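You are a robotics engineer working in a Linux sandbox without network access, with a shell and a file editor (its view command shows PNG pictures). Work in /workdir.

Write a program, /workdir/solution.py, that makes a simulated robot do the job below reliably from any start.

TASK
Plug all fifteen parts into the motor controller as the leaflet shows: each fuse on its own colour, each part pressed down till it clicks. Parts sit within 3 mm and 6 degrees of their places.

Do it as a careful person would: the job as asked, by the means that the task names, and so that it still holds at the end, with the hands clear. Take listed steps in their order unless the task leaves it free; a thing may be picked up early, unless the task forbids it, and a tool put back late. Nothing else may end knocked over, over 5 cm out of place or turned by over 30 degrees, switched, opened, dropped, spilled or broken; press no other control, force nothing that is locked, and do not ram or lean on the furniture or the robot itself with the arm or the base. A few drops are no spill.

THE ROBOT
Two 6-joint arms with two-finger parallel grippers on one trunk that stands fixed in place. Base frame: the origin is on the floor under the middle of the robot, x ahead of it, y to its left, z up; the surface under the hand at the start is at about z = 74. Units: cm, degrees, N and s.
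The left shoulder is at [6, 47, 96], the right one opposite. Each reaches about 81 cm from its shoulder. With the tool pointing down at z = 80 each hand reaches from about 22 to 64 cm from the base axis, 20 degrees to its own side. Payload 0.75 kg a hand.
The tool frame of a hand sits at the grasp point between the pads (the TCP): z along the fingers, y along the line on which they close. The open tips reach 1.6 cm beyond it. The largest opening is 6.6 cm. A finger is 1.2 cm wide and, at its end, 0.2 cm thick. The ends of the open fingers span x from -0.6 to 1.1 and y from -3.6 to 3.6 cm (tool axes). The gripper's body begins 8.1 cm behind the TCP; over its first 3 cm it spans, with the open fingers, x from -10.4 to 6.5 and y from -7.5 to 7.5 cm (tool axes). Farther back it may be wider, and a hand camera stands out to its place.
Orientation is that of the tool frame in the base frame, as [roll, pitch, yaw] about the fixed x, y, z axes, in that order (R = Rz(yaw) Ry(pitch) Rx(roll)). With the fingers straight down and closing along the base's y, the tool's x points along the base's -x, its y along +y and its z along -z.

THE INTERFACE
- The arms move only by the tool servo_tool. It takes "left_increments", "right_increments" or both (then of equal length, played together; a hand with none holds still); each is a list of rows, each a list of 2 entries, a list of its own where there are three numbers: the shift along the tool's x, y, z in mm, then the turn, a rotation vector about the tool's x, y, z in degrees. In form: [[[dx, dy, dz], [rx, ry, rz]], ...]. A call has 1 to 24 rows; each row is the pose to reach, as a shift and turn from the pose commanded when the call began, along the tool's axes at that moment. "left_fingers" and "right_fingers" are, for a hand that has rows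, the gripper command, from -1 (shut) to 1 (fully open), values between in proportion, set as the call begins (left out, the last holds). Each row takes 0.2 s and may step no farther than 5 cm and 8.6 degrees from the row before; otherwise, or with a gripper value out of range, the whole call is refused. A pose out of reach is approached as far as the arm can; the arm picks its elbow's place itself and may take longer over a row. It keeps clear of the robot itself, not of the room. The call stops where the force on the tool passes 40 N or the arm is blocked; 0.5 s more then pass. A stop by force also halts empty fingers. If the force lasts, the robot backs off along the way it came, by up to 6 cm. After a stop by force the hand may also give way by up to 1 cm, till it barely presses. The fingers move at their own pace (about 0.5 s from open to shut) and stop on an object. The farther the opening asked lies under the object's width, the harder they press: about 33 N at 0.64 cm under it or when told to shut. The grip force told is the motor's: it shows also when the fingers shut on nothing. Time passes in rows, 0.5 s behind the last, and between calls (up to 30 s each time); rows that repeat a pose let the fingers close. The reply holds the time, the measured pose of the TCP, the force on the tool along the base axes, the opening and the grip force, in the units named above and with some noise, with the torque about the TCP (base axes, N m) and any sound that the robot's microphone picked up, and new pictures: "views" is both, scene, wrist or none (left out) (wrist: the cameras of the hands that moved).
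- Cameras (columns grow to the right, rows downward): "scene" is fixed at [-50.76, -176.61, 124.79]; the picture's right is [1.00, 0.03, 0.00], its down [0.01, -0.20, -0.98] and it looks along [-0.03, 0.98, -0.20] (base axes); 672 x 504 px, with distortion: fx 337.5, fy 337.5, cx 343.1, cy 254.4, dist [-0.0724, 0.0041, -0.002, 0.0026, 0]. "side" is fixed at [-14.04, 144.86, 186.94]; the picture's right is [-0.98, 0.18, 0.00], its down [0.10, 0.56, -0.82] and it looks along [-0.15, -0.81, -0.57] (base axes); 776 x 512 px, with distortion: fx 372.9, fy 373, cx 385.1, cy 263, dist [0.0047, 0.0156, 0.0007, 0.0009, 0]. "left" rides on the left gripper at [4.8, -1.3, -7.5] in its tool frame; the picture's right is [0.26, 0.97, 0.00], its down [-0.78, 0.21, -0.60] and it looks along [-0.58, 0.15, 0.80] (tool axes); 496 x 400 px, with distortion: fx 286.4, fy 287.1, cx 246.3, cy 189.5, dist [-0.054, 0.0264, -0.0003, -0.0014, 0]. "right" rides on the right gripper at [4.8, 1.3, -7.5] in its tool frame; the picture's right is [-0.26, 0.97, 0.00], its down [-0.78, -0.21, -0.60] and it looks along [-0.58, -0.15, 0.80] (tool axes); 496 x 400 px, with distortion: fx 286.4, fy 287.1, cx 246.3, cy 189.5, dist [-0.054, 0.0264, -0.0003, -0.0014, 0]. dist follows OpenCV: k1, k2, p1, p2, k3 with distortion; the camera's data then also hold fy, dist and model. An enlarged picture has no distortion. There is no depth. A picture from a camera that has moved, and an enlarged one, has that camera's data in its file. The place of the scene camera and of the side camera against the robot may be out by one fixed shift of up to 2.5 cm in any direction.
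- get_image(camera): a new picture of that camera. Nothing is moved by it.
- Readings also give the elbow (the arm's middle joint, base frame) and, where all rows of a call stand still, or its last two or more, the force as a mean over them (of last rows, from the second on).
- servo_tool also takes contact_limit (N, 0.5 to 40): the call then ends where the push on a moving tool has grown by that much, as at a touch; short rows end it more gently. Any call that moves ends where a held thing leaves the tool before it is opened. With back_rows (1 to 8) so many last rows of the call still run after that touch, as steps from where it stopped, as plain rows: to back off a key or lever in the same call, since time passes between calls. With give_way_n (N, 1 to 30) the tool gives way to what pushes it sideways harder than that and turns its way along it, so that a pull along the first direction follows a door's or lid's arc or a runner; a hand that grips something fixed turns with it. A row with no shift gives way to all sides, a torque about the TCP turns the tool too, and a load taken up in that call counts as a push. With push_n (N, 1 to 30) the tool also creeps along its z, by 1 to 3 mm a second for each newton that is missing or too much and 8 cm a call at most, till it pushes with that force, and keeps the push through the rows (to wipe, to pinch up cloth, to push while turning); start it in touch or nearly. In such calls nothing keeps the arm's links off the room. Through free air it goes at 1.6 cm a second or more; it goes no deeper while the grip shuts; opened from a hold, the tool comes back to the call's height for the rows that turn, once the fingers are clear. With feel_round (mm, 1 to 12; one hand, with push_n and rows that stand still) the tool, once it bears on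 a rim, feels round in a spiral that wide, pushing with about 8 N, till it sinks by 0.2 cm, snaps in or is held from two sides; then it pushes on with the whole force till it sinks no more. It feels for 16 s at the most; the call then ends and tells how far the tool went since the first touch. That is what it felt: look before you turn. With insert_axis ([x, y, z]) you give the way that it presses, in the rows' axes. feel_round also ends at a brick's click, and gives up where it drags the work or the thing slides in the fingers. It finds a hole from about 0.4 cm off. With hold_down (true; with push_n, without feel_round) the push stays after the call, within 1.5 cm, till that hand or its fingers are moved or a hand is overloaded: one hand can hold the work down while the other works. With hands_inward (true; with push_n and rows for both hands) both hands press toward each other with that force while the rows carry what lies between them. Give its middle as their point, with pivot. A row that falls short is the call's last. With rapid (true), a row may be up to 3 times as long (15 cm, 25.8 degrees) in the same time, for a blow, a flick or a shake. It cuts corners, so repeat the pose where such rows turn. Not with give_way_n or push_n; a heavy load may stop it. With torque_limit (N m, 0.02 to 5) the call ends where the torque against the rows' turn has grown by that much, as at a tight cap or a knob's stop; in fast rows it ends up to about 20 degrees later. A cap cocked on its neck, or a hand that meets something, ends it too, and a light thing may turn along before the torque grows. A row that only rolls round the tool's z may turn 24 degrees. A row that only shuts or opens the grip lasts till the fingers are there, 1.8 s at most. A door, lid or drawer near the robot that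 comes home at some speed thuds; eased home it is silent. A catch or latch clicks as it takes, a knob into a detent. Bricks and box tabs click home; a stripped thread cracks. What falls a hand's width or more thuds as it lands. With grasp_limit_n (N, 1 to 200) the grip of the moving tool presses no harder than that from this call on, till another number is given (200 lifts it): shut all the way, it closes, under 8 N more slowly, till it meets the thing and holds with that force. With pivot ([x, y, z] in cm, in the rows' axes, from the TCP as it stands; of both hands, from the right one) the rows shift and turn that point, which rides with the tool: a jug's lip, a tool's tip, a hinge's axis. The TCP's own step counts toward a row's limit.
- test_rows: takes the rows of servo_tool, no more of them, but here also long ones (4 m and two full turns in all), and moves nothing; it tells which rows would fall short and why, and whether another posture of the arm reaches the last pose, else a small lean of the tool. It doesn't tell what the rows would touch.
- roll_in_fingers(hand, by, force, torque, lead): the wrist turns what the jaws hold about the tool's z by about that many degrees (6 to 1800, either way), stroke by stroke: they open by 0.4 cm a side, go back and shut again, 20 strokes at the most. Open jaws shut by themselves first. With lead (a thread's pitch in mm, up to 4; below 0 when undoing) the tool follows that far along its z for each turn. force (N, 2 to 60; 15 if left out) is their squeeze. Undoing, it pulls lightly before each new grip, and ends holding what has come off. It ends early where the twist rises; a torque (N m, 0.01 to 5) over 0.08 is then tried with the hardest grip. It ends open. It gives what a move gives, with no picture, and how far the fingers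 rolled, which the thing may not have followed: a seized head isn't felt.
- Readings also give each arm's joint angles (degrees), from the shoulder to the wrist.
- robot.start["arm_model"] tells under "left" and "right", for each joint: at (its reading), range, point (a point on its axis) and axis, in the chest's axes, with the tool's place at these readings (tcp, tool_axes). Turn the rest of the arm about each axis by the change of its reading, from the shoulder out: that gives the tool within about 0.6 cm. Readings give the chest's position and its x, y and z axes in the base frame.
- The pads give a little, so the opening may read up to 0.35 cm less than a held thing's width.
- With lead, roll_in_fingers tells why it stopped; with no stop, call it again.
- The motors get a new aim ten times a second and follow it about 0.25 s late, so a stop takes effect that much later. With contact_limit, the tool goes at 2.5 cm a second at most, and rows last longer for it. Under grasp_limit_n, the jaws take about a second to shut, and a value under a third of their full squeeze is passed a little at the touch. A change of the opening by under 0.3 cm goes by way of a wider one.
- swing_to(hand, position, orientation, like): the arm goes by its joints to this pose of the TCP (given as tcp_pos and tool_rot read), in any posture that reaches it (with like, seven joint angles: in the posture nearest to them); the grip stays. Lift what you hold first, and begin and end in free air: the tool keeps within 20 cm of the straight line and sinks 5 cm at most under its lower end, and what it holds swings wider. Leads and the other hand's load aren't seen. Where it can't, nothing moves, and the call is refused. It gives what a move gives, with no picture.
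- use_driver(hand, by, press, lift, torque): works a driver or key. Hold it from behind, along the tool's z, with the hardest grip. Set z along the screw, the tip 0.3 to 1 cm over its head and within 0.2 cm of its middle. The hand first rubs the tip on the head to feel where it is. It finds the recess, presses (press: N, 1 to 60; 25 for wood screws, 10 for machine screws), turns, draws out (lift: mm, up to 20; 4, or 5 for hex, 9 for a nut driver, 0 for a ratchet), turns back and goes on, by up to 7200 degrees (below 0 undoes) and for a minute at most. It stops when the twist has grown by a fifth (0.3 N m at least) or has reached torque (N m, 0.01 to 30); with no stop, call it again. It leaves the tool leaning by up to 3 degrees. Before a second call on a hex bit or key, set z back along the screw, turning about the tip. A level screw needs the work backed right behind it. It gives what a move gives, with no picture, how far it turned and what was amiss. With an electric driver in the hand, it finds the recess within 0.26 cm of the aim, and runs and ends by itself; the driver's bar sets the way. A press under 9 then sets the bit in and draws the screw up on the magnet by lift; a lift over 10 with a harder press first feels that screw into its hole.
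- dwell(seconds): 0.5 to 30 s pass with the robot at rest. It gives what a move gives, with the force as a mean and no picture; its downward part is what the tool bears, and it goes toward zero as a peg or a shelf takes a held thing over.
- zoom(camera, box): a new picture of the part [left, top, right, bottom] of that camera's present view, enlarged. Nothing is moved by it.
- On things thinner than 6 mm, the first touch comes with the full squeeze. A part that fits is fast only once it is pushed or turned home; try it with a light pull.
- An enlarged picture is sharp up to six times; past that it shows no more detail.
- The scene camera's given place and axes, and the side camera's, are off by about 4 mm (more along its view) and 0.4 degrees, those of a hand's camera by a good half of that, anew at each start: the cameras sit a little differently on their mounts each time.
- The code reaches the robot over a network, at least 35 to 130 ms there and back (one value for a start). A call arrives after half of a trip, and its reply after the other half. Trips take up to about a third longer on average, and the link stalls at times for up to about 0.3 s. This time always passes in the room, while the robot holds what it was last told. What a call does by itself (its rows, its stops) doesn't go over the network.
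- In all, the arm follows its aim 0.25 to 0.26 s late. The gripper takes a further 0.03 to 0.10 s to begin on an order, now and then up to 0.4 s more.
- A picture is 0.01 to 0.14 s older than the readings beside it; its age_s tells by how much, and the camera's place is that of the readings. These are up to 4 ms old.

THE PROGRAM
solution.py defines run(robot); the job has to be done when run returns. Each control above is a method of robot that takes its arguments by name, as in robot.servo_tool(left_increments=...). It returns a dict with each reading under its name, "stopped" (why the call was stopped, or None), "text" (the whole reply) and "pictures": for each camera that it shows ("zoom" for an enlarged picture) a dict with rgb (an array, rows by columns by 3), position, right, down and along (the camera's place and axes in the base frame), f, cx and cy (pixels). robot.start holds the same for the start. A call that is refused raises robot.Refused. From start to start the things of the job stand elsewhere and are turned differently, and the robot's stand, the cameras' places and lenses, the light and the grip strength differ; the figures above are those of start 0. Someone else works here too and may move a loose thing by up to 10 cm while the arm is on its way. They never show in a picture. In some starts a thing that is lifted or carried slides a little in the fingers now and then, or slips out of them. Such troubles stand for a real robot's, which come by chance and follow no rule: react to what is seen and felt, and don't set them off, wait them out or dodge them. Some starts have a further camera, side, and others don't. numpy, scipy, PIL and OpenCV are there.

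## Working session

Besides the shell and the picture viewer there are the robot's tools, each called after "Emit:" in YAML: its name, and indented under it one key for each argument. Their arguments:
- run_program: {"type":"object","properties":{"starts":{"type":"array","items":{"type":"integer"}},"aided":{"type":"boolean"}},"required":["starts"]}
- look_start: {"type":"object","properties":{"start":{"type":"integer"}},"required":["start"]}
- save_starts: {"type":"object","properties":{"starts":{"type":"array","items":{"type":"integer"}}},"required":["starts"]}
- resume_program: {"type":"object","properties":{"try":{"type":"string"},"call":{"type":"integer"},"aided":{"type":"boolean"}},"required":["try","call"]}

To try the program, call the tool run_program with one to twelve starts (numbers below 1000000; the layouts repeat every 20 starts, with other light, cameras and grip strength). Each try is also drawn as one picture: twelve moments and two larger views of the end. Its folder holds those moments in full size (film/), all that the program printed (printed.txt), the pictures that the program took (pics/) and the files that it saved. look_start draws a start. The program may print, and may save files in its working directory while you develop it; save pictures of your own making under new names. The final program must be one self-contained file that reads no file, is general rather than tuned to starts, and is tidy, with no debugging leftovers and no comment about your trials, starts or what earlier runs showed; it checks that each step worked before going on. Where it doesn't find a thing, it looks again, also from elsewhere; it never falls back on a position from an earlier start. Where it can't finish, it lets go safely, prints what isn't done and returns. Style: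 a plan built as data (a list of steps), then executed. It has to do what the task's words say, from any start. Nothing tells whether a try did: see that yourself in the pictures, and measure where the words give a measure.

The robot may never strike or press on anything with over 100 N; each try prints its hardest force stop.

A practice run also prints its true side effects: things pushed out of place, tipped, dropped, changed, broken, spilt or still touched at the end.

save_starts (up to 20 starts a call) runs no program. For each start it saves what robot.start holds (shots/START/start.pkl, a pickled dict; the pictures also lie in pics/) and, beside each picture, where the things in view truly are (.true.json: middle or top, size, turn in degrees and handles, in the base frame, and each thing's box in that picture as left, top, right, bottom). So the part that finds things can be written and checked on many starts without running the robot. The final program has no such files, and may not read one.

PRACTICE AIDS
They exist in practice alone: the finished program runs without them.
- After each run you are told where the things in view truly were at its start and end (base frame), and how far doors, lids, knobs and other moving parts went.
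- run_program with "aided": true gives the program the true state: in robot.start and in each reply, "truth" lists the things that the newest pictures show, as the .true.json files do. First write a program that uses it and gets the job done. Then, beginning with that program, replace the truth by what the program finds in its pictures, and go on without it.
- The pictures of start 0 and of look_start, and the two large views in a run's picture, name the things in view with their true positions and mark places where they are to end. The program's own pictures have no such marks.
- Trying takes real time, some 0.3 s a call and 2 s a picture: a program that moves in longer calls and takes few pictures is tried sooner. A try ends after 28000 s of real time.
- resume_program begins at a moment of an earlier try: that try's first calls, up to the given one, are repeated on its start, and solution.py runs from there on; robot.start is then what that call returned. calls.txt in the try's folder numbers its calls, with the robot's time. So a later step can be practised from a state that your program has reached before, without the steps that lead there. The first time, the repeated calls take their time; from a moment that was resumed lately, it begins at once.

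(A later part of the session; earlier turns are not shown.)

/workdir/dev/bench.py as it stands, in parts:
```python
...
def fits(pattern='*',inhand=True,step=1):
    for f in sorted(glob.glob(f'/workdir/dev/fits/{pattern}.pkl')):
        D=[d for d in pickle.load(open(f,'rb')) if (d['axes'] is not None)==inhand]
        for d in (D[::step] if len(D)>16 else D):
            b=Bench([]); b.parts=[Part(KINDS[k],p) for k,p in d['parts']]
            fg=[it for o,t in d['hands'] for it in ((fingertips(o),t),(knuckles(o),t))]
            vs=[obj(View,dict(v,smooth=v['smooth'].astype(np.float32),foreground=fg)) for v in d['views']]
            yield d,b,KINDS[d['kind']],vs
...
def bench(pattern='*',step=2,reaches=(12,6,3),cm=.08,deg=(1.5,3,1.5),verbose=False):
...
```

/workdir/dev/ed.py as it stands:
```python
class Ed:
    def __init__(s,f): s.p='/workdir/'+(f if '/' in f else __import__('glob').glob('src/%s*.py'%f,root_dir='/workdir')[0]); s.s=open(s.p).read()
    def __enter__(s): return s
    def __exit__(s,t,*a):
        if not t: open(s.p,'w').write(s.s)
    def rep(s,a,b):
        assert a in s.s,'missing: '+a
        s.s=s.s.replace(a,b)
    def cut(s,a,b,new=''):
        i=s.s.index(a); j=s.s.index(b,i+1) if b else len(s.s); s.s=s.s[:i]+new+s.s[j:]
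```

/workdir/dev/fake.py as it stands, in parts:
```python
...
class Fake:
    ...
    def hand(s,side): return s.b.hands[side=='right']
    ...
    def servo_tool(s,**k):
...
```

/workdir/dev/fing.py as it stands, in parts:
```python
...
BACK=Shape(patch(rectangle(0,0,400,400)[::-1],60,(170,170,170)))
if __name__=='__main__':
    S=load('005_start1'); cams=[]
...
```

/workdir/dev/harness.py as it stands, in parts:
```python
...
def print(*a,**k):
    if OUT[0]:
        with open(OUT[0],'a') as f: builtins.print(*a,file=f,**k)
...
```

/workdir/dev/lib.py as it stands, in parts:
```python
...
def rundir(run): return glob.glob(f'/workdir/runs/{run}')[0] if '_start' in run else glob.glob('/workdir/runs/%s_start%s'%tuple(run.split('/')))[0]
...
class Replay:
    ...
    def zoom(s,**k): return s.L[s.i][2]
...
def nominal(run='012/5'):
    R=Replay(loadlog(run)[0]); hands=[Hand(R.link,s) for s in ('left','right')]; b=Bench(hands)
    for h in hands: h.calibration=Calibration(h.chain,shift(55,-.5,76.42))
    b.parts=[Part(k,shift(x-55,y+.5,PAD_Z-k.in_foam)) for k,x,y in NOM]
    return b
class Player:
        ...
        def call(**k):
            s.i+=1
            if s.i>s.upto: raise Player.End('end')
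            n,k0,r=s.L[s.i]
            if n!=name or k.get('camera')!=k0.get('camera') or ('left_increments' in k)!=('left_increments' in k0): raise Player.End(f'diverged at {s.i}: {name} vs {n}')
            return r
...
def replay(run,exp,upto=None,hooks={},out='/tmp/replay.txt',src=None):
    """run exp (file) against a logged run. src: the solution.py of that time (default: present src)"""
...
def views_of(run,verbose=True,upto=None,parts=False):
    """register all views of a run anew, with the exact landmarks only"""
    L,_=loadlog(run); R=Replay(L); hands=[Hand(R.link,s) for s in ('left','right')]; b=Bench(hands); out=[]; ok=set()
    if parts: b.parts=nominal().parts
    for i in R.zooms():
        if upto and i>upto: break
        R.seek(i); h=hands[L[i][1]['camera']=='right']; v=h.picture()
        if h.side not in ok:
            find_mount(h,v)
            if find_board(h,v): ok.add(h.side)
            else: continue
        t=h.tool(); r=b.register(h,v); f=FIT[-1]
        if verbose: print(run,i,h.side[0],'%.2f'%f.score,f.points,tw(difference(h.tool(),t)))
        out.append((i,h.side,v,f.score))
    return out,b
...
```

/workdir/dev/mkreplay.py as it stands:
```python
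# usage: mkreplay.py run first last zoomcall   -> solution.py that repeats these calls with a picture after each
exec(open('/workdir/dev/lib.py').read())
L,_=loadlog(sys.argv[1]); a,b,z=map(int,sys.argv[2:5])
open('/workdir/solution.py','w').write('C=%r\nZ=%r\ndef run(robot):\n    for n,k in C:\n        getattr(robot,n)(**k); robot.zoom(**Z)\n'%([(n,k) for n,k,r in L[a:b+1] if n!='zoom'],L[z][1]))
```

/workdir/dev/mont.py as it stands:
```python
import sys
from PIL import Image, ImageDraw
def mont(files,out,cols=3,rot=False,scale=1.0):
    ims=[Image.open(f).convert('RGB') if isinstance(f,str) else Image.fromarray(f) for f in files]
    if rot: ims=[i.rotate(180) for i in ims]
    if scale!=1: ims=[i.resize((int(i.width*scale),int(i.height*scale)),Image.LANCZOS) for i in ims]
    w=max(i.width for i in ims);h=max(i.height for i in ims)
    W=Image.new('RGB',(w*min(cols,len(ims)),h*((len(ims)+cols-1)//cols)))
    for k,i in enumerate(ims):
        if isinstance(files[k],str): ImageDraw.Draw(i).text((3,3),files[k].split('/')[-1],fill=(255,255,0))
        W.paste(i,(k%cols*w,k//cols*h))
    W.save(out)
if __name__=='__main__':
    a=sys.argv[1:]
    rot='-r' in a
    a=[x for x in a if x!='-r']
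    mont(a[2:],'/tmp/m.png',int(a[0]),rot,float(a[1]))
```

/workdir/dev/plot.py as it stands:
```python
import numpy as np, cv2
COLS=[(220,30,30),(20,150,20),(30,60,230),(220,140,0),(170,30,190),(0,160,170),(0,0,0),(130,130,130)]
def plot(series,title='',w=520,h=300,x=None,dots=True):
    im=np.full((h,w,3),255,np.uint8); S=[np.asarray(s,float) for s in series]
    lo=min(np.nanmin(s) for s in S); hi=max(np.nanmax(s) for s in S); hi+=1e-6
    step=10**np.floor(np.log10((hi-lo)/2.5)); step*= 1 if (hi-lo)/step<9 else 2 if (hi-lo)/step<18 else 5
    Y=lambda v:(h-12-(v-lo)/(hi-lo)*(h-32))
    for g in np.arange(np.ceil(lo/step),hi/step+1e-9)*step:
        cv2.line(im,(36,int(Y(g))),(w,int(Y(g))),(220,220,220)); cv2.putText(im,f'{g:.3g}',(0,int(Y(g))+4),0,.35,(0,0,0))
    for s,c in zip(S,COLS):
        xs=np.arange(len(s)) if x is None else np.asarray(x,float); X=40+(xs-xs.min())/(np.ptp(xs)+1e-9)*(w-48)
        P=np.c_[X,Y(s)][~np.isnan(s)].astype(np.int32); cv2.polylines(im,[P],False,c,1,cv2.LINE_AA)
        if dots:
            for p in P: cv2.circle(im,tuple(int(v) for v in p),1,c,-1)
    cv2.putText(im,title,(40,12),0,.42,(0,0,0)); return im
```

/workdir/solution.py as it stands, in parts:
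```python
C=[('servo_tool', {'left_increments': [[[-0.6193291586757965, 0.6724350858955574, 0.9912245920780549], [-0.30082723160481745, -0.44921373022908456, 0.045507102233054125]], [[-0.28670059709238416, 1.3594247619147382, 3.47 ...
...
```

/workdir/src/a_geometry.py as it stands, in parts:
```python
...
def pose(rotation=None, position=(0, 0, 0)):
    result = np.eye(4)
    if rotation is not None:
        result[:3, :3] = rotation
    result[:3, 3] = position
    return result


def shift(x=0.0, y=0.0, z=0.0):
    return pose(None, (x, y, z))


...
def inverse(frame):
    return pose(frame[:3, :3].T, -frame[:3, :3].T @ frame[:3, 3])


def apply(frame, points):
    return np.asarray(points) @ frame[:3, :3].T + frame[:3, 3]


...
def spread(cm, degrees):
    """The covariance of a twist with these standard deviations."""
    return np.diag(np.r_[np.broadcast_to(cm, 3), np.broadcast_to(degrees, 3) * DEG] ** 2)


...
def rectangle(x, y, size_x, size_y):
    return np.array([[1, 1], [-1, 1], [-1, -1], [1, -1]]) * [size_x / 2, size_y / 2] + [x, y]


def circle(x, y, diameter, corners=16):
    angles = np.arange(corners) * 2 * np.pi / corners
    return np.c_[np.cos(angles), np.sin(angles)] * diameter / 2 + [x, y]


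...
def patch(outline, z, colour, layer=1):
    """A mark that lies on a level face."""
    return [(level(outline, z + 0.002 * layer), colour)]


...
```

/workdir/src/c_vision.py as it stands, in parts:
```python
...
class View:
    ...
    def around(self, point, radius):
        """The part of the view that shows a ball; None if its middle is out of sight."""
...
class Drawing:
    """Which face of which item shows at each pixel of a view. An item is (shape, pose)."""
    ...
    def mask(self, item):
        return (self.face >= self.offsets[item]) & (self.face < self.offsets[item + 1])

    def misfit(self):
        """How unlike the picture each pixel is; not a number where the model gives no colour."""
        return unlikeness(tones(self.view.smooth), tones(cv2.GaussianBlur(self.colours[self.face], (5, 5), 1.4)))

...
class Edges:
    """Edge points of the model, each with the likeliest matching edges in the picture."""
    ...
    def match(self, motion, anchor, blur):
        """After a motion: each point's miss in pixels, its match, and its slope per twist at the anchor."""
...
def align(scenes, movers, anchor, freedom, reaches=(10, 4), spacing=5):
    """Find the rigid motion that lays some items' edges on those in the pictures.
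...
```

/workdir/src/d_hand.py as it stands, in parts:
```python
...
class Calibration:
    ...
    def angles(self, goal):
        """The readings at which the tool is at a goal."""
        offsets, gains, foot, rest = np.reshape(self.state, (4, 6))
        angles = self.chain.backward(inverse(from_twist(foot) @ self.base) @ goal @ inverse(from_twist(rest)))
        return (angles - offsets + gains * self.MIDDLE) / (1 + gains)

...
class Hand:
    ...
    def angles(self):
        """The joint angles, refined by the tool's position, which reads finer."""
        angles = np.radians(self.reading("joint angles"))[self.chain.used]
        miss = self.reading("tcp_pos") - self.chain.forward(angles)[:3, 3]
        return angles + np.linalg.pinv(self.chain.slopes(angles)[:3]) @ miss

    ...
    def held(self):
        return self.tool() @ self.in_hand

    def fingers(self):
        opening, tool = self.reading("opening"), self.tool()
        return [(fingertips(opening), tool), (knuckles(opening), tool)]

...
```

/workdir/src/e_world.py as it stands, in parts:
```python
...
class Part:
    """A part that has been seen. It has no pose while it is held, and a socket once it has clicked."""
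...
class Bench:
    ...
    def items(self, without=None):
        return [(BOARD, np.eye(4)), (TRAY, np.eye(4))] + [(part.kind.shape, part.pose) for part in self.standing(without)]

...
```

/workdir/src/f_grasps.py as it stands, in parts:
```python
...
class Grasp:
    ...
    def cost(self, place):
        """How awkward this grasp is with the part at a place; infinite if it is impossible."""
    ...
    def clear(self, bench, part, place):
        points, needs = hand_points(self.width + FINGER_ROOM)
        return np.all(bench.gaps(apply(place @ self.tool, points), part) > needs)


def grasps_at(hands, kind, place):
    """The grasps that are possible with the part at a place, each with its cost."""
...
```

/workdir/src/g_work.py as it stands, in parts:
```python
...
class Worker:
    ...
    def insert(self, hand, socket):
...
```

View /tmp/m.png

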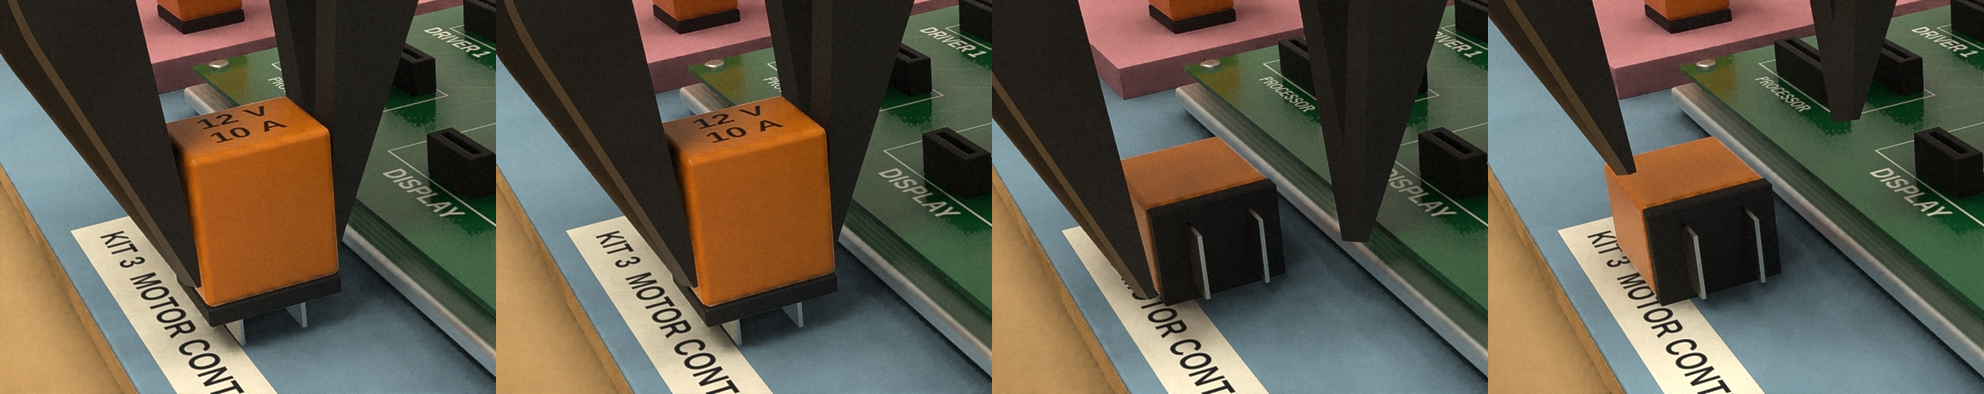

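```bash
cd /workdir && python3 dev/mkreplay.py 021/12 48 51 53 && cat >> solution.py <<'EOF'
def run(robot):
    def do(i,**k):
        r=robot.servo_tool(**dict(C[i][1],**k)); print(i,k,r['left_tcp_pos'],r['left_opening'],r['left_grip_force'],r['left_wrist_force'],r['stopped']); robot.zoom(**Z)
    do(0); do(1); do(1,grasp_limit_n=1); do(2,grasp_limit_n=1)
    do(2,left_fingers=-1,grasp_limit_n=200); do(1); do(2); do(1)
EOF
```

```text
(no output)
```

Emit:
resume_program:
  try: "021_start12"
  call: 47

```text
start 12: the program ran to its end; ended at 72 s after 16 calls; force stops 0; side effects: none; picture: runs/023_start12/film.png
truly, at the start (base frame, cm): processor module middle [49.0, -24.3, 76.1], turned -90.0 degrees; display module middle [63.0, 24.5, 76.2], turned -90.0 degrees; terminal plug middle [63.0, -17.3, 76.5], turned -90.0 degrees; terminal plug middle [63.0, -22.6, 76.5], turned -90.0 degrees; terminal plug middle [63.0, -27.9, 76.5], turned -90.0 degrees; plug-in relay middle [49.0, 25.0, 77.3], turned -90.0 degrees; plug-in relay middle [49.0, 17.5, 77.3], turned -90.0 degrees; red fuse middle [56.0, -22.6, 76.2], turned -90.0 degrees; blue fuse middle [56.0, -27.9, 76.2], turned -90.0 degrees; yellow fuse middle [56.0, -17.3, 76.2], turned -90.0 degrees; encoder knob middle [49.0, -17.3, 76.8], turned -90.0 degrees; cup carrier middle [52.5, 59.5, 76.9], turned -90.0 degrees; cup practice board middle [56.0, 61.0, 75.5], turned -90.0 degrees; carrier handle middle [66.5, 59.5, 81.1], turned -90.0 degrees; small black lid middle [47.5, 44.7, 75.8], turned -90.0 degrees; black patch lead middle [44.8, -44.3, 74.3]
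truly, at the end (base frame, cm): processor module middle [49.0, -24.3, 76.1], turned -90.0 degrees; display module middle [63.0, 24.5, 76.2], turned -90.0 degrees; driver module middle [56.0, 26.9, 76.4], turned -90.0 degrees; terminal plug middle [63.0, -17.3, 76.5], turned -90.0 degrees; terminal plug middle [63.0, -22.6, 76.5], turned -90.0 degrees; plug-in relay middle [43.7, -0.3, 77.1], turned 0.0 degrees; plug-in relay middle [49.0, 17.5, 77.3], turned -90.0 degrees; blue fuse middle [56.0, -27.9, 76.2], turned -90.0 degrees; encoder knob middle [63.0, 17.0, 76.8], turned -90.0 degrees; encoder knob middle [49.0, -17.3, 76.8], turned -90.0 degrees; controller main board middle [55.0, -0.5, 76.7], turned -90.0 degrees; controller kit board middle [56.0, -0.5, 75.0], turned -90.0 degrees; black patch plug middle [54.9, -39.8, 74.6], turned -90.0 degrees; black patch lead middle [44.8, -44.3, 74.3]; small black lid middle [46.8, 35.4, 75.8], turned -90.0 degrees; black patch plug middle [54.9, -48.8, 74.6], turned -90.0 degrees
0 {} [43.86, -0.87, 77.84] 2.58 31.6 [-12.4, 13.4, 7.7] None
1 {} [43.87, -0.89, 77.85] 2.58 32.3 [-4.5, 5.0, -0.8] None
1 {'grasp_limit_n': 1} [43.7, -0.76, 77.84] 2.67 3.3 [-0.5, 0.4, -5.3] None
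2 {'grasp_limit_n': 1} [43.68, -0.74, 77.87] 4.17 0.1 [-1.9, 2.8, -3.9] None
2 {'left_fingers': -1, 'grasp_limit_n': 200} [43.73, -0.7, 77.89] 2.6 32.2 [0.3, -1.1, 0.7] None
1 {} [43.64, -0.69, 78.03] 2.6 31.8 [1.1, -2.0, -3.1] None
2 {} [43.75, -0.77, 78.39] 4.2 0.0 [1.5, -0.5, -7.9] None
1 {} [43.67, -0.78, 79.09] 4.2 0.0 [0.8, -2.1, -8.5] None
```

```bash
cd /workdir && cat > dev/last.py <<'EOF'
exec(open('/workdir/dev/lib.py').read())
F=sorted(glob.glob(rundir(sys.argv[1])+'/pics/*zoom.png'),key=lambda f:int(os.path.basename(f).split('_')[0]))[-int(sys.argv[2]):]
mont([cv2.resize(np.array(Image.open(f).convert('RGB'))[::-1,::-1],None,fx=.7,fy=.7,interpolation=cv2.INTER_AREA) for f in F],'/tmp/m.png',4)
EOF
python3 dev/last.py 023/12 8
```

```text
(no output)
```

View /tmp/m.png

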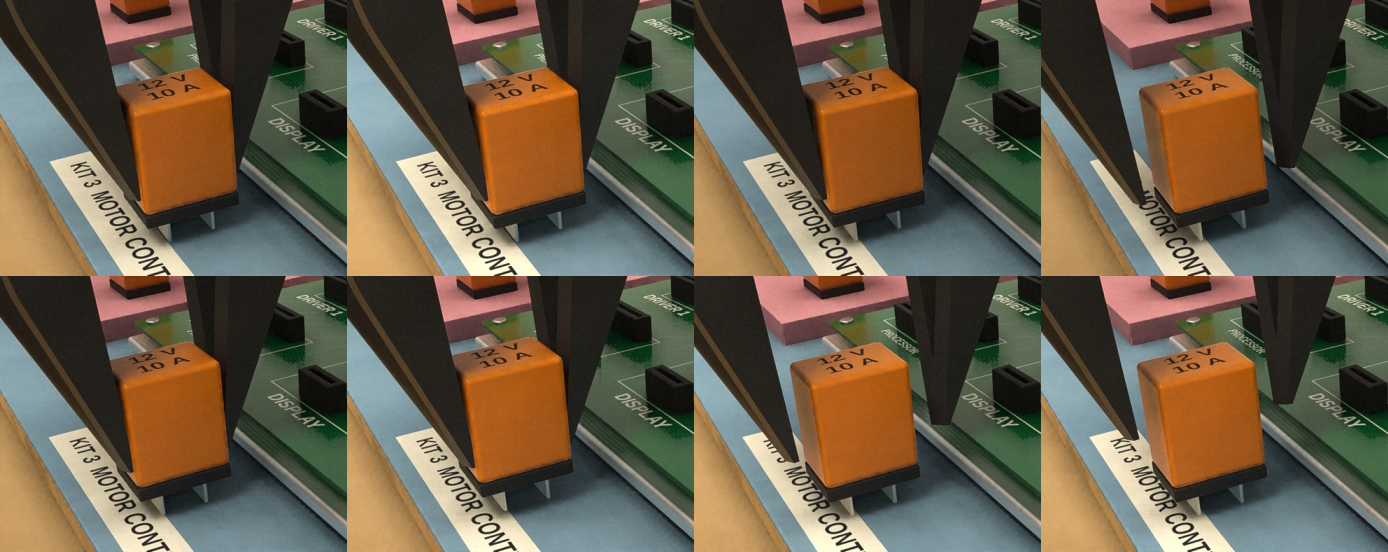

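```bash
cd /workdir && cat > dev/reg.py <<'EOF'
# usage: reg.py run/start:call[side],...   matched (green) and unmatched (red) edge points of registrations
exec(open('/workdir/dev/lib.py').read())
def matched(G,view,items,movers,text='',spacing=4,scale=2):
    im=cv2.resize((255*(np.clip(view.smooth,0,255)/255)**.7).astype(np.uint8),None,fx=scale,fy=scale,interpolation=cv2.INTER_CUBIC)
    e=Edges(Drawing(view,items),movers,4,spacing); m=e.match(np.eye(4),np.eye(4),1.)[1]
    for u,k,w in zip(e.pixels,m,e.weights): cv2.circle(im,tuple(np.round((u+.5)*scale-.5).astype(int).tolist()),1+int(w>.6),(0,255,0) if k>.5 else (255,0,0),-1)
    im=np.ascontiguousarray(im[::-1,::-1]); cv2.putText(im,text+' %.2f'%(np.minimum(m,1)@e.weights/e.weights.sum()),(4,16),0,.55,(255,255,0),1); return im
if __name__=='__main__':
  ims=[]
  for arg in sys.argv[1:]:
    run,calls=arg.split(':'); calls=calls.split(','); S={}
    def hook(G,r,b,s,h,v,*a,**k):
        key='%d%s'%(G['N'](),h.side[0])
        if key in calls: S[key]=matched(G,v,[(BOARD,np.eye(4)),(TRAY,np.eye(4))]+s.items()[2:]+s.fingers()+[(e.part.kind.shape,e.held()) for e in s.hands if e.part],[i for i,n in enumerate(('BOARD','TRAY')) if s.landmark in (None,G[n])],run+' '+key)
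    replay(run,None,upto=max(int(c[:-1]) for c in calls),hooks={'register':hook},src=rundir(run)+'/solution.py')
    ims+=[S[c] for c in calls]
  mont(ims,'/tmp/m.png',2)
EOF
python3 dev/reg.py 021/9:192l,192r
```

```text
021/9 end
```

View /tmp/m.png

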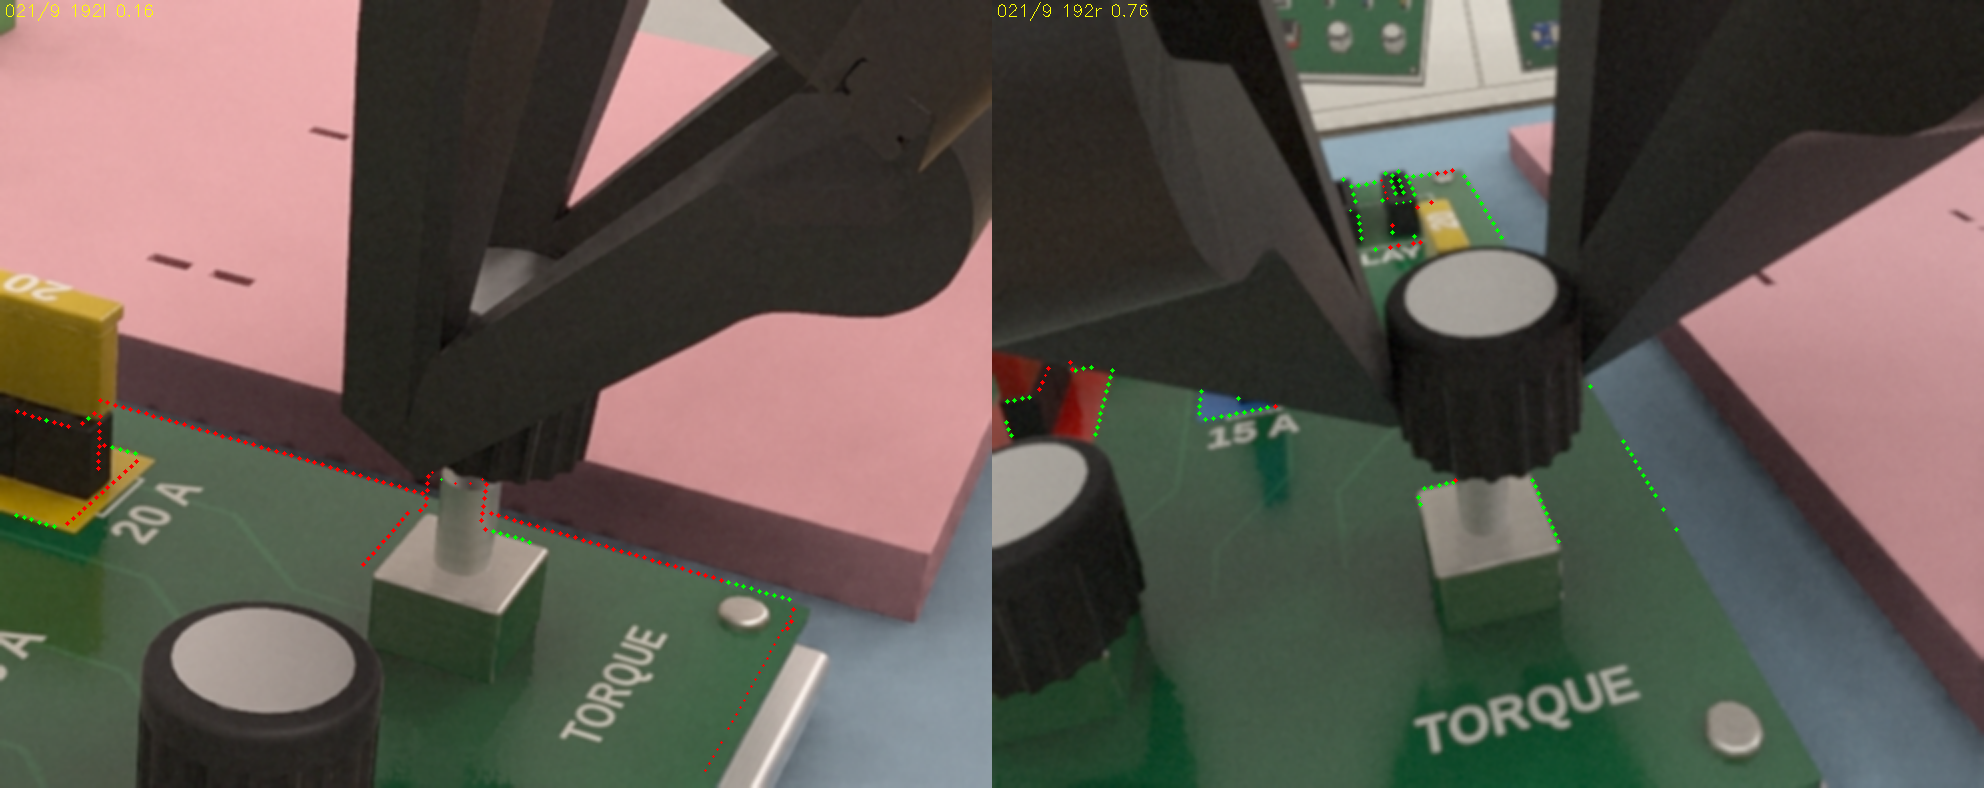

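```bash
cd /workdir && python3 - <<'EOF'
import sys; sys.path.insert(0,'dev')
from ed import Ed
with Ed('b') as e:
    e.rep("MAT_BLUE = (130, 146, 150)\n","MAT_BLUE, MAT_IN_SHADE = (130, 146, 150), (68, 76, 88)\n")
    e.rep("(None, METAL[1])","(BOARD_GREEN, WHITE[1])")
    e.rep("""              + [face for socket in SOCKETS""","""              + [face for corner in rectangle(0, 0, 15, 23) for face in patch(circle(*corner, 0.55, 8), 0.1, WHITE[1])]
              + [face for socket in SOCKETS""")
    e.rep("MAT_BLUE, MAT_IN_SHADE = (130, 146, 150), (68, 76, 88)\n","MAT_BLUE = (130, 146, 150)\n")
EOF
cat > /tmp/b4.py <<'EOF'
__name__='x'
exec(open('/workdir/dev/reg.py').read())
S=[]
def hook(G,r,b,s,h,v,*a,**k):
    if G['N']() in (7,12,20,25,160,163,189,192): S.append((G['N'](),h.side,obj(View,v.__dict__),s.items()[2:]+s.fingers()+[(e.part.kind.shape,e.held()) for e in s.hands if e.part]))
replay('021/9',None,upto=192,hooks={'register':hook},src=rundir('021/9')+'/solution.py')
ims=[]
for n,side,v,rest in S:
    it=[(BOARD,np.eye(4)),(TRAY,np.eye(4))]+rest
    f=align([(v,it)],[0],v.camera,spread(.15,.4),(50,12,4)); v.camera=inverse(f.motion)@v.camera; print(n,side,'%.2f'%f.score,f.points)
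    d=Drawing(v,it); m=d.face==d.offsets[1]+4; 
    if m.any(): print('    mat',np.percentile(v.smooth[m]/d.gain,[10,50,90],0).round())
    if (n,side) in ((192,'left'),(12,'left')): ims.append(matched(None,v,it,[0]))
mont(ims[:2],'/tmp/m.png',2)
EOF
python3 /tmp/b4.py | tr -d '\n' | sed 's/\]\]/]]\n/g'
```

```text
021/9 end12 left 0.72 478    mat [[ 87. 102. 105.] [130. 154. 157.] [143. 169. 173.]]
25 right 0.80 334    mat [[ 82.  98. 100.] [128. 149. 152.] [150. 177. 180.]]
189 right 0.77 157    mat [[ 60.  79.  78.] [ 96. 128. 127.] [165. 219. 212.]]
189 left 0.56 222    mat [[ 97. 124. 121.] [123. 157. 154.] [132. 170. 165.]]
189 left 0.55 230    mat [[ 97. 124. 121.] [123. 157. 154.] [132. 170. 165.]]
192 right 0.76 168    mat [[ 60.  88.  82.] [ 78. 114. 107.] [162. 236. 216.]]
192 left 0.52 244    mat [[ 60.  82.  72.] [116. 158. 147.] [126. 171. 159.]]
192 left 0.52 244    mat [[ 60.  82.  72.] [116. 158. 147.] [126. 171. 159.]]
```

View /tmp/m.png

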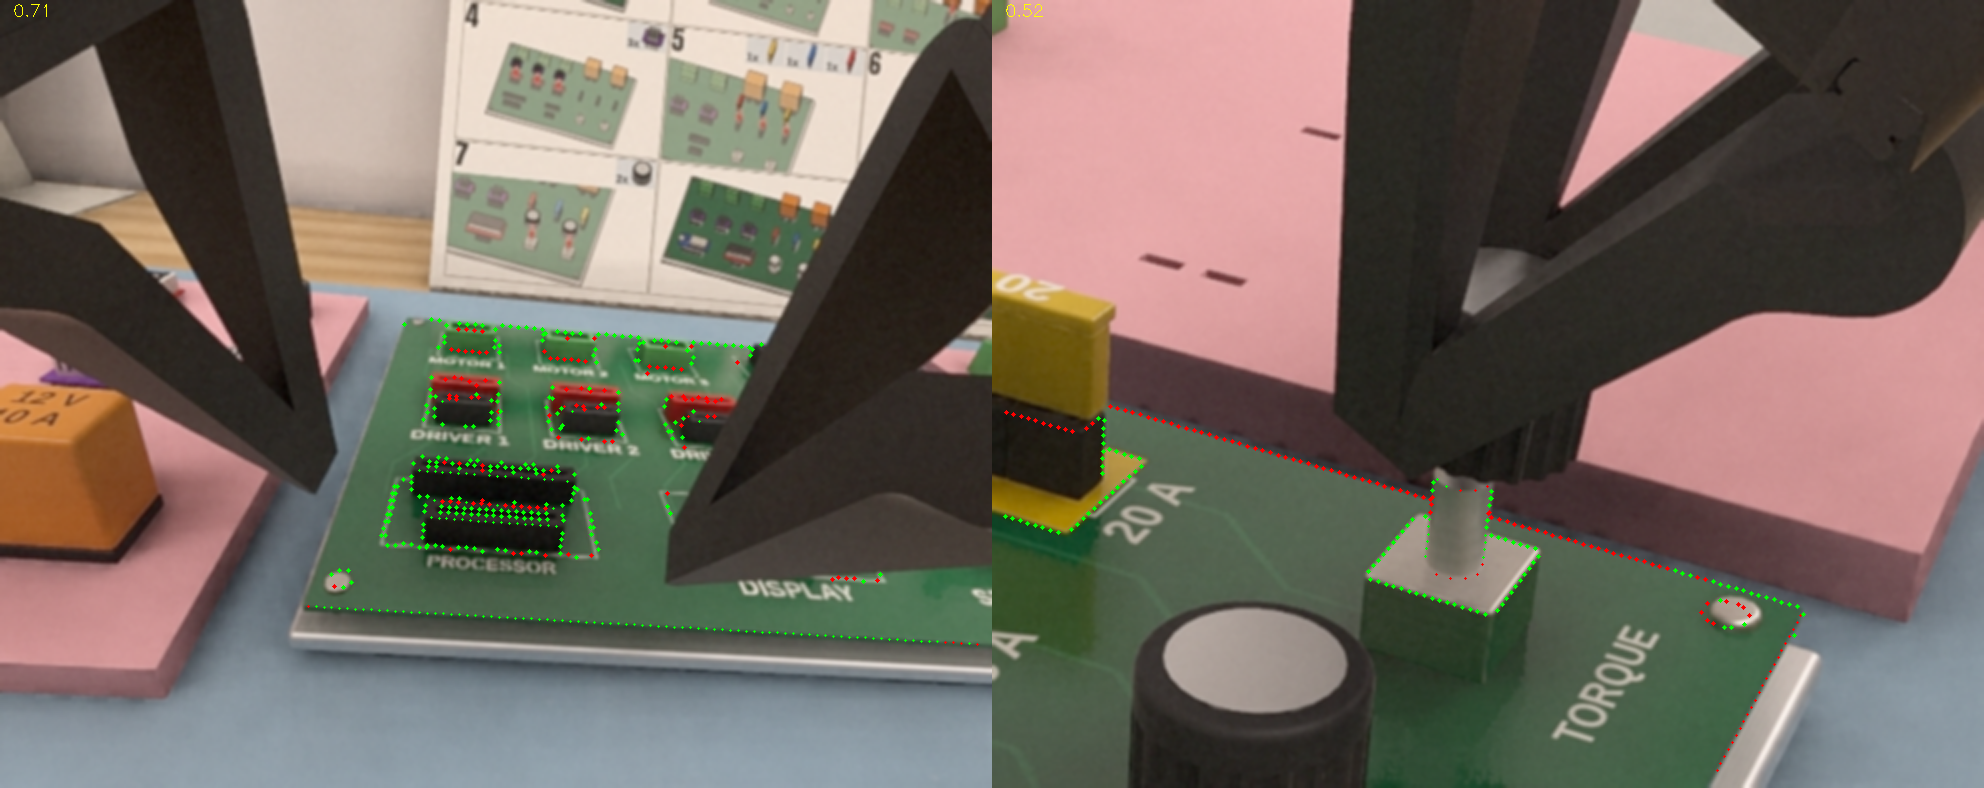

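```bash
cd /workdir && cp -r src /tmp/src_021 && grep -h "sight blue\|sight yellow" runs/021_start9/out.txt | cut -c1-40 | awk '{printf "%s %s %s/%s; ",$1,$3,$5,$6}'; echo; grep -B12 "home True" runs/021_start11/out.txt | grep "press\|seen\|home" | cut -c1-150 | head -8; python3 - <<'EOF'
exec(open('/workdir/dev/lib.py').read())
b=nominal(); print(b.hands[0].chain.range/DEG, b.hands[0].chain.hand, b.hands[0].chain.crook/DEG)
for name,start in (('MOTOR 2',shift(-11,0,MAT_Z)),('MOTOR 3',shift(-11,0,MAT_Z)),('RELAY 1',shift(-11,0,MAT_Z)),('DRIVER 3',b.parts[4].pose),('DRIVER 2',b.parts[3].pose)):
    s=SOCKETS[name]; p=[p for p in b.parts if p.pose is start]; p=p[0] if p else Part(s.kind,start)
    for c,g in sorted(((c+g.cost(s.seat),g) for c,g in grasps_at(b.hands,s.kind,start)),key=lambda e:e[0])[:6]:
        print(name,g.hand.side,g.yaw,g.tilt,'%.1f'%c,g.fit(b,[start],s.seat),g.clear(b,p,start),g.clear(b,p,s.seat),np.round(g.hand.calibration.angles(s.seat@g.tool)/DEG))
EOF
```

```text
16 yellow 0.13/11.0; 29 blue 0.78/2.5; 29 yellow 0.76/2.1; 75 blue 0.80/1.5; 77 blue 0.60/3.6; 84 blue 0.53/7.5; 87 blue 0.52/8.6; 92 blue 0.51/7.4; 92 blue 0.53/7.4; 96 blue 0.53/8.0; 99 blue 0.54/8.0; 102 blue 0.53/8.1; 105 blue 0.51/8.1; 105 blue 0.54/8.1; 111 blue 0.49/7.3; 114 yellow 0.74/2.1; 116 yellow 0.52/3.3; 124 yellow 0.71/6.8; 127 yellow 0.64/7.7; 131 yellow 0.56/7.7; 134 yellow 0.56/7.7; 137 yellow 0.60/7.6; 140 yellow 0.58/7.8; 146 yellow 0.63/4.9; 
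73   press l 10 {} went [-0.   -0.01 -0.1  -0.01 -0.08 -0.23] F [4.6, -4.9, 5.6] op 1.97 33.3 held [ 5.58  9.16  0.66  0.58 -0.99  0.61]
75  > seen mm [ 0.1 -0.7 -2.1] rot [-0.4 -0.2 -3.1] slip [ 0.2 -0.5  0.   3.3  0.8  2.1]
76   press l 14 {} went [ 0.    0.02 -0.04 -0.09 -0.07  0.21] F [2.5, -2.0, 12.1] op 1.97 32.7 held [ 5.57  9.15  0.61 -0.52 -0.27 -2.94]
78  > seen mm [-0.1 -0.2 -2.5] rot [ 0.5 -0.1  0.4] slip [ 0.   0.5 -0.  -3.   0.1 -1.8]
79   press l 18 {} went [-0.01  0.1  -0.37  0.21  0.06  0.08] F [2.6, -0.2, 12.0] op 1.97 33.0 held [ 5.56  9.3   0.23  0.66 -0.05  0.51]
79  home True mm [-0.9  0.6  1.7] rot [ 0.7 -0.   0.5] 12.0
134   press l 14 {} went [-0.   -0.01 -0.06  0.04 -0.08 -0.14] F [0.1, 1.2, 12.0] op 1.97 33.0 held [ 5.66  5.06  0.68  0.17 -3.18 -0.18]
136  > seen mm [ 0.1  0.9 -1.6] rot [ 0.1 -2.9 -0.2] slip [0.  0.  0.1 0.1 0.3 0. ]
[[-175.  175.]
 [-104.   70.]
 [   2.  178.]
 [-175.  175.]
 [-105.  126.]
 [-175.  175.]] 19.98244196413829 11.220225427368819
MOTOR 2 left -30 35 5.7 True True True [39. 62. 47. -9. 38. 15.]
MOTOR 2 left -30 40 5.9 True True True [ 40.  58.  55. -14.  28.  20.]
MOTOR 2 left -30 45 7.9 True True True [ 40.  57.  62. -23.  19.  29.]
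MOTOR 2 left 0 45 9.0 True True True [ 47.  66.  41. -44.  47.  70.]
MOTOR 2 left 150 -35 9.1 True True True [  40.   60.   50.  -10.   35. -164.]
MOTOR 2 left 0 50 9.2 True True True [ 48.  65.  47. -54.  44.  80.]
MOTOR 3 left -30 45 10.0 True True True [ 43.  63.  47. -21.  27.  29.]
MOTOR 3 left -30 50 11.2 True True True [ 44.  62.  54. -35.  18.  42.]
MOTOR 3 right 30 45 11.2 True True True [ 44.  65.  45. -21.  28.  28.]
MOTOR 3 right 30 50 11.6 True True True [ 44.  63.  52. -34.  20.  41.]
MOTOR 3 left -30 55 13.5 True True True [ 44.  61.  59. -62.  13.  69.]
MOTOR 3 left 150 -45 13.6 True True False [  43.   63.   50.  -23.   25. -149.]
RELAY 1 right 0 45 6.9 True True True [ 46.  64.  43. -44.  47.  70.]
RELAY 1 right 0 50 7.4 True True True [ 47.  63.  49. -54.  44.  80.]
RELAY 1 right 0 40 8.5 True True True [ 45.  67.  36. -35.  52.  61.]
RELAY 1 right 0 55 8.9 True True True [ 48.  63.  52. -65.  42.  90.]
RELAY 1 right 180 -45 10.4 True True True [  47.   64.   46.  -46.   46. -108.]
RELAY 1 right 180 -40 11.1 True True True [  46.   66.   40.  -37.   51. -117.]
DRIVER 3 left 0 45 7.9 True False True [ 53.  66.  44. -47.  51.  78.]
DRIVER 3 left 0 50 8.5 True False True [ 54.  65.  48. -56.  49.  86.]
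DRIVER 3 left 0 55 10.1 True False True [ 55.  65.  51. -65.  48.  95.]
DRIVER 3 left 180 -45 11.4 True False True [  54.   65.   45.  -48.   50. -100.]
DRIVER 3 left 180 -40 11.8 True False True [  53.   66.   41.  -40.   53. -108.]
DRIVER 3 left 180 -50 12.4 True False True [ 55.  65.  49. -57.  48. -92.]
DRIVER 2 left 0 35 2.2 True True True [ 49.  59.  53. -35.  49.  67.]
DRIVER 2 left 0 30 2.4 True True True [ 47.  61.  47. -27.  54.  60.]
DRIVER 2 left 0 40 2.7 True False True [ 50.  57.  58. -44.  45.  76.]
DRIVER 2 left 0 45 3.5 True False True [ 51.  57.  61. -53.  43.  85.]
DRIVER 2 left 0 50 4.6 True False True [ 52.  57.  64. -63.  42.  95.]
DRIVER 2 left 0 25 4.8 True True True [ 46.  64.  39. -21.  61.  54.]
```

```bash
cd /workdir && cat > /tmp/b5.py <<'EOF'
exec(open('/workdir/dev/lib.py').read())
for run in sys.argv[1:]:
    out=[]; gains={}; seen={}
    def hook(G,r,b,s,h,v,*a,**k):
        v.side=h.side[0]
        if G['N']()<31:
            g=G['Drawing'](v,s.items()+s.fingers()).gain; gains.setdefault(h.side[0],[]).append(g)
    def sight(G,r,b,s,kind,guess,views,freedom,without=None,**k):
        if r.edges<.45: return
        key=(kind.name,'hand' if k.get('axes') is not None else 'pad' if abs(r.pose[1,3])>13 else 'board')
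        for v in views:
            c=v.around(apply(r.pose,kind.middle),kind.radius+1)
            if not c: continue
            d=G['Drawing'](c,[(kind.shape,r.pose)]+s.items(without)+c.foreground); m=[np.nanmean(d.misfit()[d.mask(0)])]
            for g in (gains[v.side][0],gains[v.side][-1]):
                d.colours=np.minimum(np.vstack([a.colours for a,_ in d.items]+[[np.nan]*3])*g,255); m.append(np.nanmean(d.misfit()[d.mask(0)]))
            seen.setdefault(key,[]).append(m)
    replay(run,None,hooks={'register':hook,'sight':sight},src=rundir(run)+'/solution.py',out='/tmp/r%d.txt'%os.getpid())
    for k,g in gains.items(): print(k,' '.join(str(x) for x in g))
    print('; '.join('%s %s %s'%(k[0][:5],k[1],np.round(np.nanmean(v,0),1)) for k,v in seen.items()))
EOF
export OMP_NUM_THREADS=1; (python3 /tmp/b5.py 021/10 021/11 > /tmp/c1.txt 2>&1 &); python3 /tmp/b5.py 021/9 021/12 2>&1; sleep 8; cat /tmp/c1.txt
```

```text
l [0.84 0.84 0.89] [0.91 0.91 0.96] [0.86 0.84 0.89] [0.82 0.8  0.85] [0.94 0.91 0.97] [0.84 0.81 0.86]
r [0.81 0.88 0.95] [0.85 0.9  0.98] [0.79 0.83 0.89] [0.7  0.74 0.8 ] [0.82 0.86 0.94] [0.8  0.84 0.91]
relay pad [1.4 1.6 1.5]; displ pad [1.4 1.7 1.5]; drive pad [1.2 1.4 1.3]; knob pad [1.  1.3 1.1]; proce pad [1.  1.1 1. ]; termi pad [0.7 0.7 0.7]; blue  pad [2.5 3.3 2.9]; red f pad [1.7 1.8 1.9]; yello pad [2.4 2.6 2.6]; red f hand [8.3 7.  7. ]; red f board [2.9 2.6 2.6]; blue  hand [8.2 7.2 7.3]; blue  board [6.5 5.5 5.8]; yello hand [7.8 7.2 7.2]; yello board [5.  4.6 4.6]; knob hand [1.2 1.1 1. ]; knob board [0.7 0.6 0.5]
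021/12 Trouble('the relay is not where it was')
l [0.96 1.03 1.13] [0.9  0.97 1.05] [0.89 0.96 1.04] [0.83 0.87 0.95] [0.95 0.99 1.08] [0.91 0.94 1.03]
r [1.06 1.13 1.16] [1.17 1.25 1.29] [1.05 1.09 1.12] [0.94 0.96 0.99] [1.17 1.24 1.27] [1.04 1.07 1.1 ]
relay pad [1.7 2.  1.8]; displ pad [1.2 1.3 1.3]; drive pad [1.2 1.3 1.2]; knob pad [1.3 1.4 1.3]; proce pad [1.  1.2 1.1]; termi pad [0.7 0.7 0.8]; blue  pad [2.7 2.9 2.8]; red f pad [0.7 0.7 0.8]; yello pad [1.7 1.8 1.9]; relay hand [2.8 3.9 3.7]
021/10 Trouble('the driver does not go into DRIVER 2')
l [0.76 0.87 1.03] [0.86 0.97 1.14] [0.81 0.94 1.1 ] [0.75 0.84 1.  ] [0.78 0.87 1.03] [0.82 0.91 1.07]
r [0.85 0.95 1.12] [0.86 0.96 1.12] [0.79 0.89 1.04] [0.85 0.92 1.09] [0.88 0.98 1.15] [0.9  0.99 1.16]
relay pad [1.3 1.4 1.4]; displ pad [1.3 1.6 1.3]; drive pad [1.2 1.5 1.4]; knob pad [1.  1.1 1. ]; proce pad [0.9 0.9 0.9]; termi pad [0.6 0.7 0.7]; blue  pad [3.4 3.7 3.5]; red f pad [0.7 0.7 0.7]; yello pad [2.  2.1 2.1]; drive hand [4.1 4.1 4.3]; drive board [1.6 1.3 1.4]
l [0.83 0.92 1.03] [0.89 0.98 1.1 ] [0.77 0.85 0.95] [0.82 0.89 1.  ] [0.87 0.93 1.04] [0.87 0.93 1.04]
r [0.91 1.   1.14] [0.84 0.91 1.03] [0.89 0.96 1.08] [0.75 0.81 0.92] [0.9  0.97 1.1 ] [0.84 0.9  1.02]
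relay pad [1.6 1.7 1.7]; displ pad [1.3 1.6 1.4]; drive pad [1.2 1.4 1.3]; knob pad [1.  1.1 1. ]; proce pad [0.8 1.  0.9]; termi pad [0.6 1.3 1. ]; blue  pad [2.4 2.6 2.4]; red f pad [0.8 0.6 0.8]; yello pad [1.6 1.6 1.7]; termi hand [2.4 3.6 3.4]; termi board [1.4 2.  2. ]
```

```bash
cd /workdir; export OMP_NUM_THREADS=1; (python3 dev/collect.py 021/10 021/11 > /tmp/c1.txt 2>&1 &) ; python3 dev/collect.py 021/9 021/12 >/dev/null; sleep 10; cat > dev/colours.py <<'EOF'
exec(open('/workdir/dev/bench.py').read())
R={}
for inhand in (True,False):
    for d,b,kind,vs in fits(sys.argv[1] if len(sys.argv)>1 else '*',inhand,3):
        if d['edges']<.45: continue
        ctx='hand' if inhand else 'pad' if abs(d['pose'][1,3])>13 else 'board'
        for v in vs:
            c=v.around(apply(d['pose'],kind.middle),kind.radius+1)
            if not c: continue
            dr=Drawing(c,[(kind.shape,d['pose'])]+b.items()+c.foreground)
            for col in {col for _,col in kind.faces if col}:
                m=np.isin(dr.face,[i for i,(_,x) in enumerate(kind.faces) if x==col]); m=cv2.erode(m.astype(np.uint8),np.ones((3,3)))>0
                if m.sum()>15: R.setdefault((kind.name,col),{}).setdefault(ctx,[]).append(np.median(c.smooth[m],0)/dr.gain)
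for (k,col),v in sorted(R.items()): print('%-13s'%k,col,' '.join('%s %s'%(c,np.median(x,0).astype(int)) for c,x in sorted(v.items())))
EOF
python3 dev/colours.py
```

```text
blue fuse     (38, 47, 76) board [12 48 78] hand [ 9 38 58] pad [ 50  61 101]
blue fuse     (40, 82, 137) board [ 56  99 138] hand [23 29 27] pad [ 49  80 121]
blue fuse     (108, 88, 84) hand [40 58 34]
display       (17, 16, 14) hand [20 20 10] pad [58 28 24]
display       (43, 39, 34) board [31 28 23] hand [27 28 21] pad [30 26 21]
display       (95, 26, 22) board [79 21 12] hand [80 33 20] pad [96 29 27]
display       (134, 34, 26) board [126  32  24] hand [63 24 16] pad [110  28  21]
display       (140, 125, 108) board [130 122  95] hand [ 98 107  76] pad [123  93  78]
display       (150, 110, 40) hand [70 80 22]
display       (195, 183, 166) board [180 182 146] hand [ 89 115  80] pad [181 160 135]
driver        (17, 16, 14) board [16 16 12] hand [20 19 15] pad [31 13 14]
driver        (48, 22, 50) board [50 24 61] hand [44 22 51] pad [54 22 47]
driver        (70, 12, 8) board [72 13 13] hand [66 17 11]
driver        (75, 33, 78) board [70 41 75] hand [43 29 43] pad [61 37 66]
driver        (80, 62, 62) board [79 80 70] hand [67 78 61] pad [91 70 63]
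driver        (108, 88, 84) board [77 59 71] hand [79 55 73] pad [104  63  85]
driver        (136, 118, 106) board [137 129 116] hand [ 94 100  82] pad [168 116 112]
driver        (150, 110, 40) board [59 55 28] hand [67 56 12]
driver        (154, 136, 117) board [122 123 104] hand [105 105  90] pad [130 118 105]
driver        (184, 42, 33) board [93 32 35] hand [77 34 27] pad [61 20 31]
knob          (17, 16, 14) board [17 18 13] hand [15 18 11] pad [29 19 17]
knob          (43, 39, 34) board [35 38 30] hand [33 40 29] pad [40 35 29]
knob          (195, 183, 166) board [174 182 150] hand [175 170 144] pad [207 201 172]
red fuse      (108, 88, 84) hand [42 58 33]
red fuse      (112, 20, 17) board [79 12  5] hand [70 16  7] pad [116  22  19]
red fuse      (168, 39, 31) board [150  53  40] hand [58 46 33] pad [157  52  42]
relay         (17, 16, 14) board [23 22 19] hand [18 20 14] pad [24 16 14]
relay         (108, 88, 84) board [62 75 73] hand [37 56 33]
relay         (170, 84, 33) board [141  73  19] hand [100  59  10] pad [138  58  16]
relay         (218, 122, 30) board [196 114  48] hand [202 135  58] pad [243 140  48]
terminal plug (58, 90, 40) board [47 87 35] hand [33 80 29] pad [54 79 36]
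terminal plug (114, 152, 84) board [ 78 131  64] hand [ 74 137  62] pad [ 73 131  61]
terminal plug (195, 183, 166) board [213 192 162] hand [196 207 154] pad [207 197 159]
yellow fuse   (108, 88, 84) hand [50 63 33]
yellow fuse   (136, 88, 25) board [132 105   3] hand [106  89   4] pad [160 101  23]
yellow fuse   (196, 150, 30) board [198 167  37] hand [60 56 26] pad [185 141  34]
```

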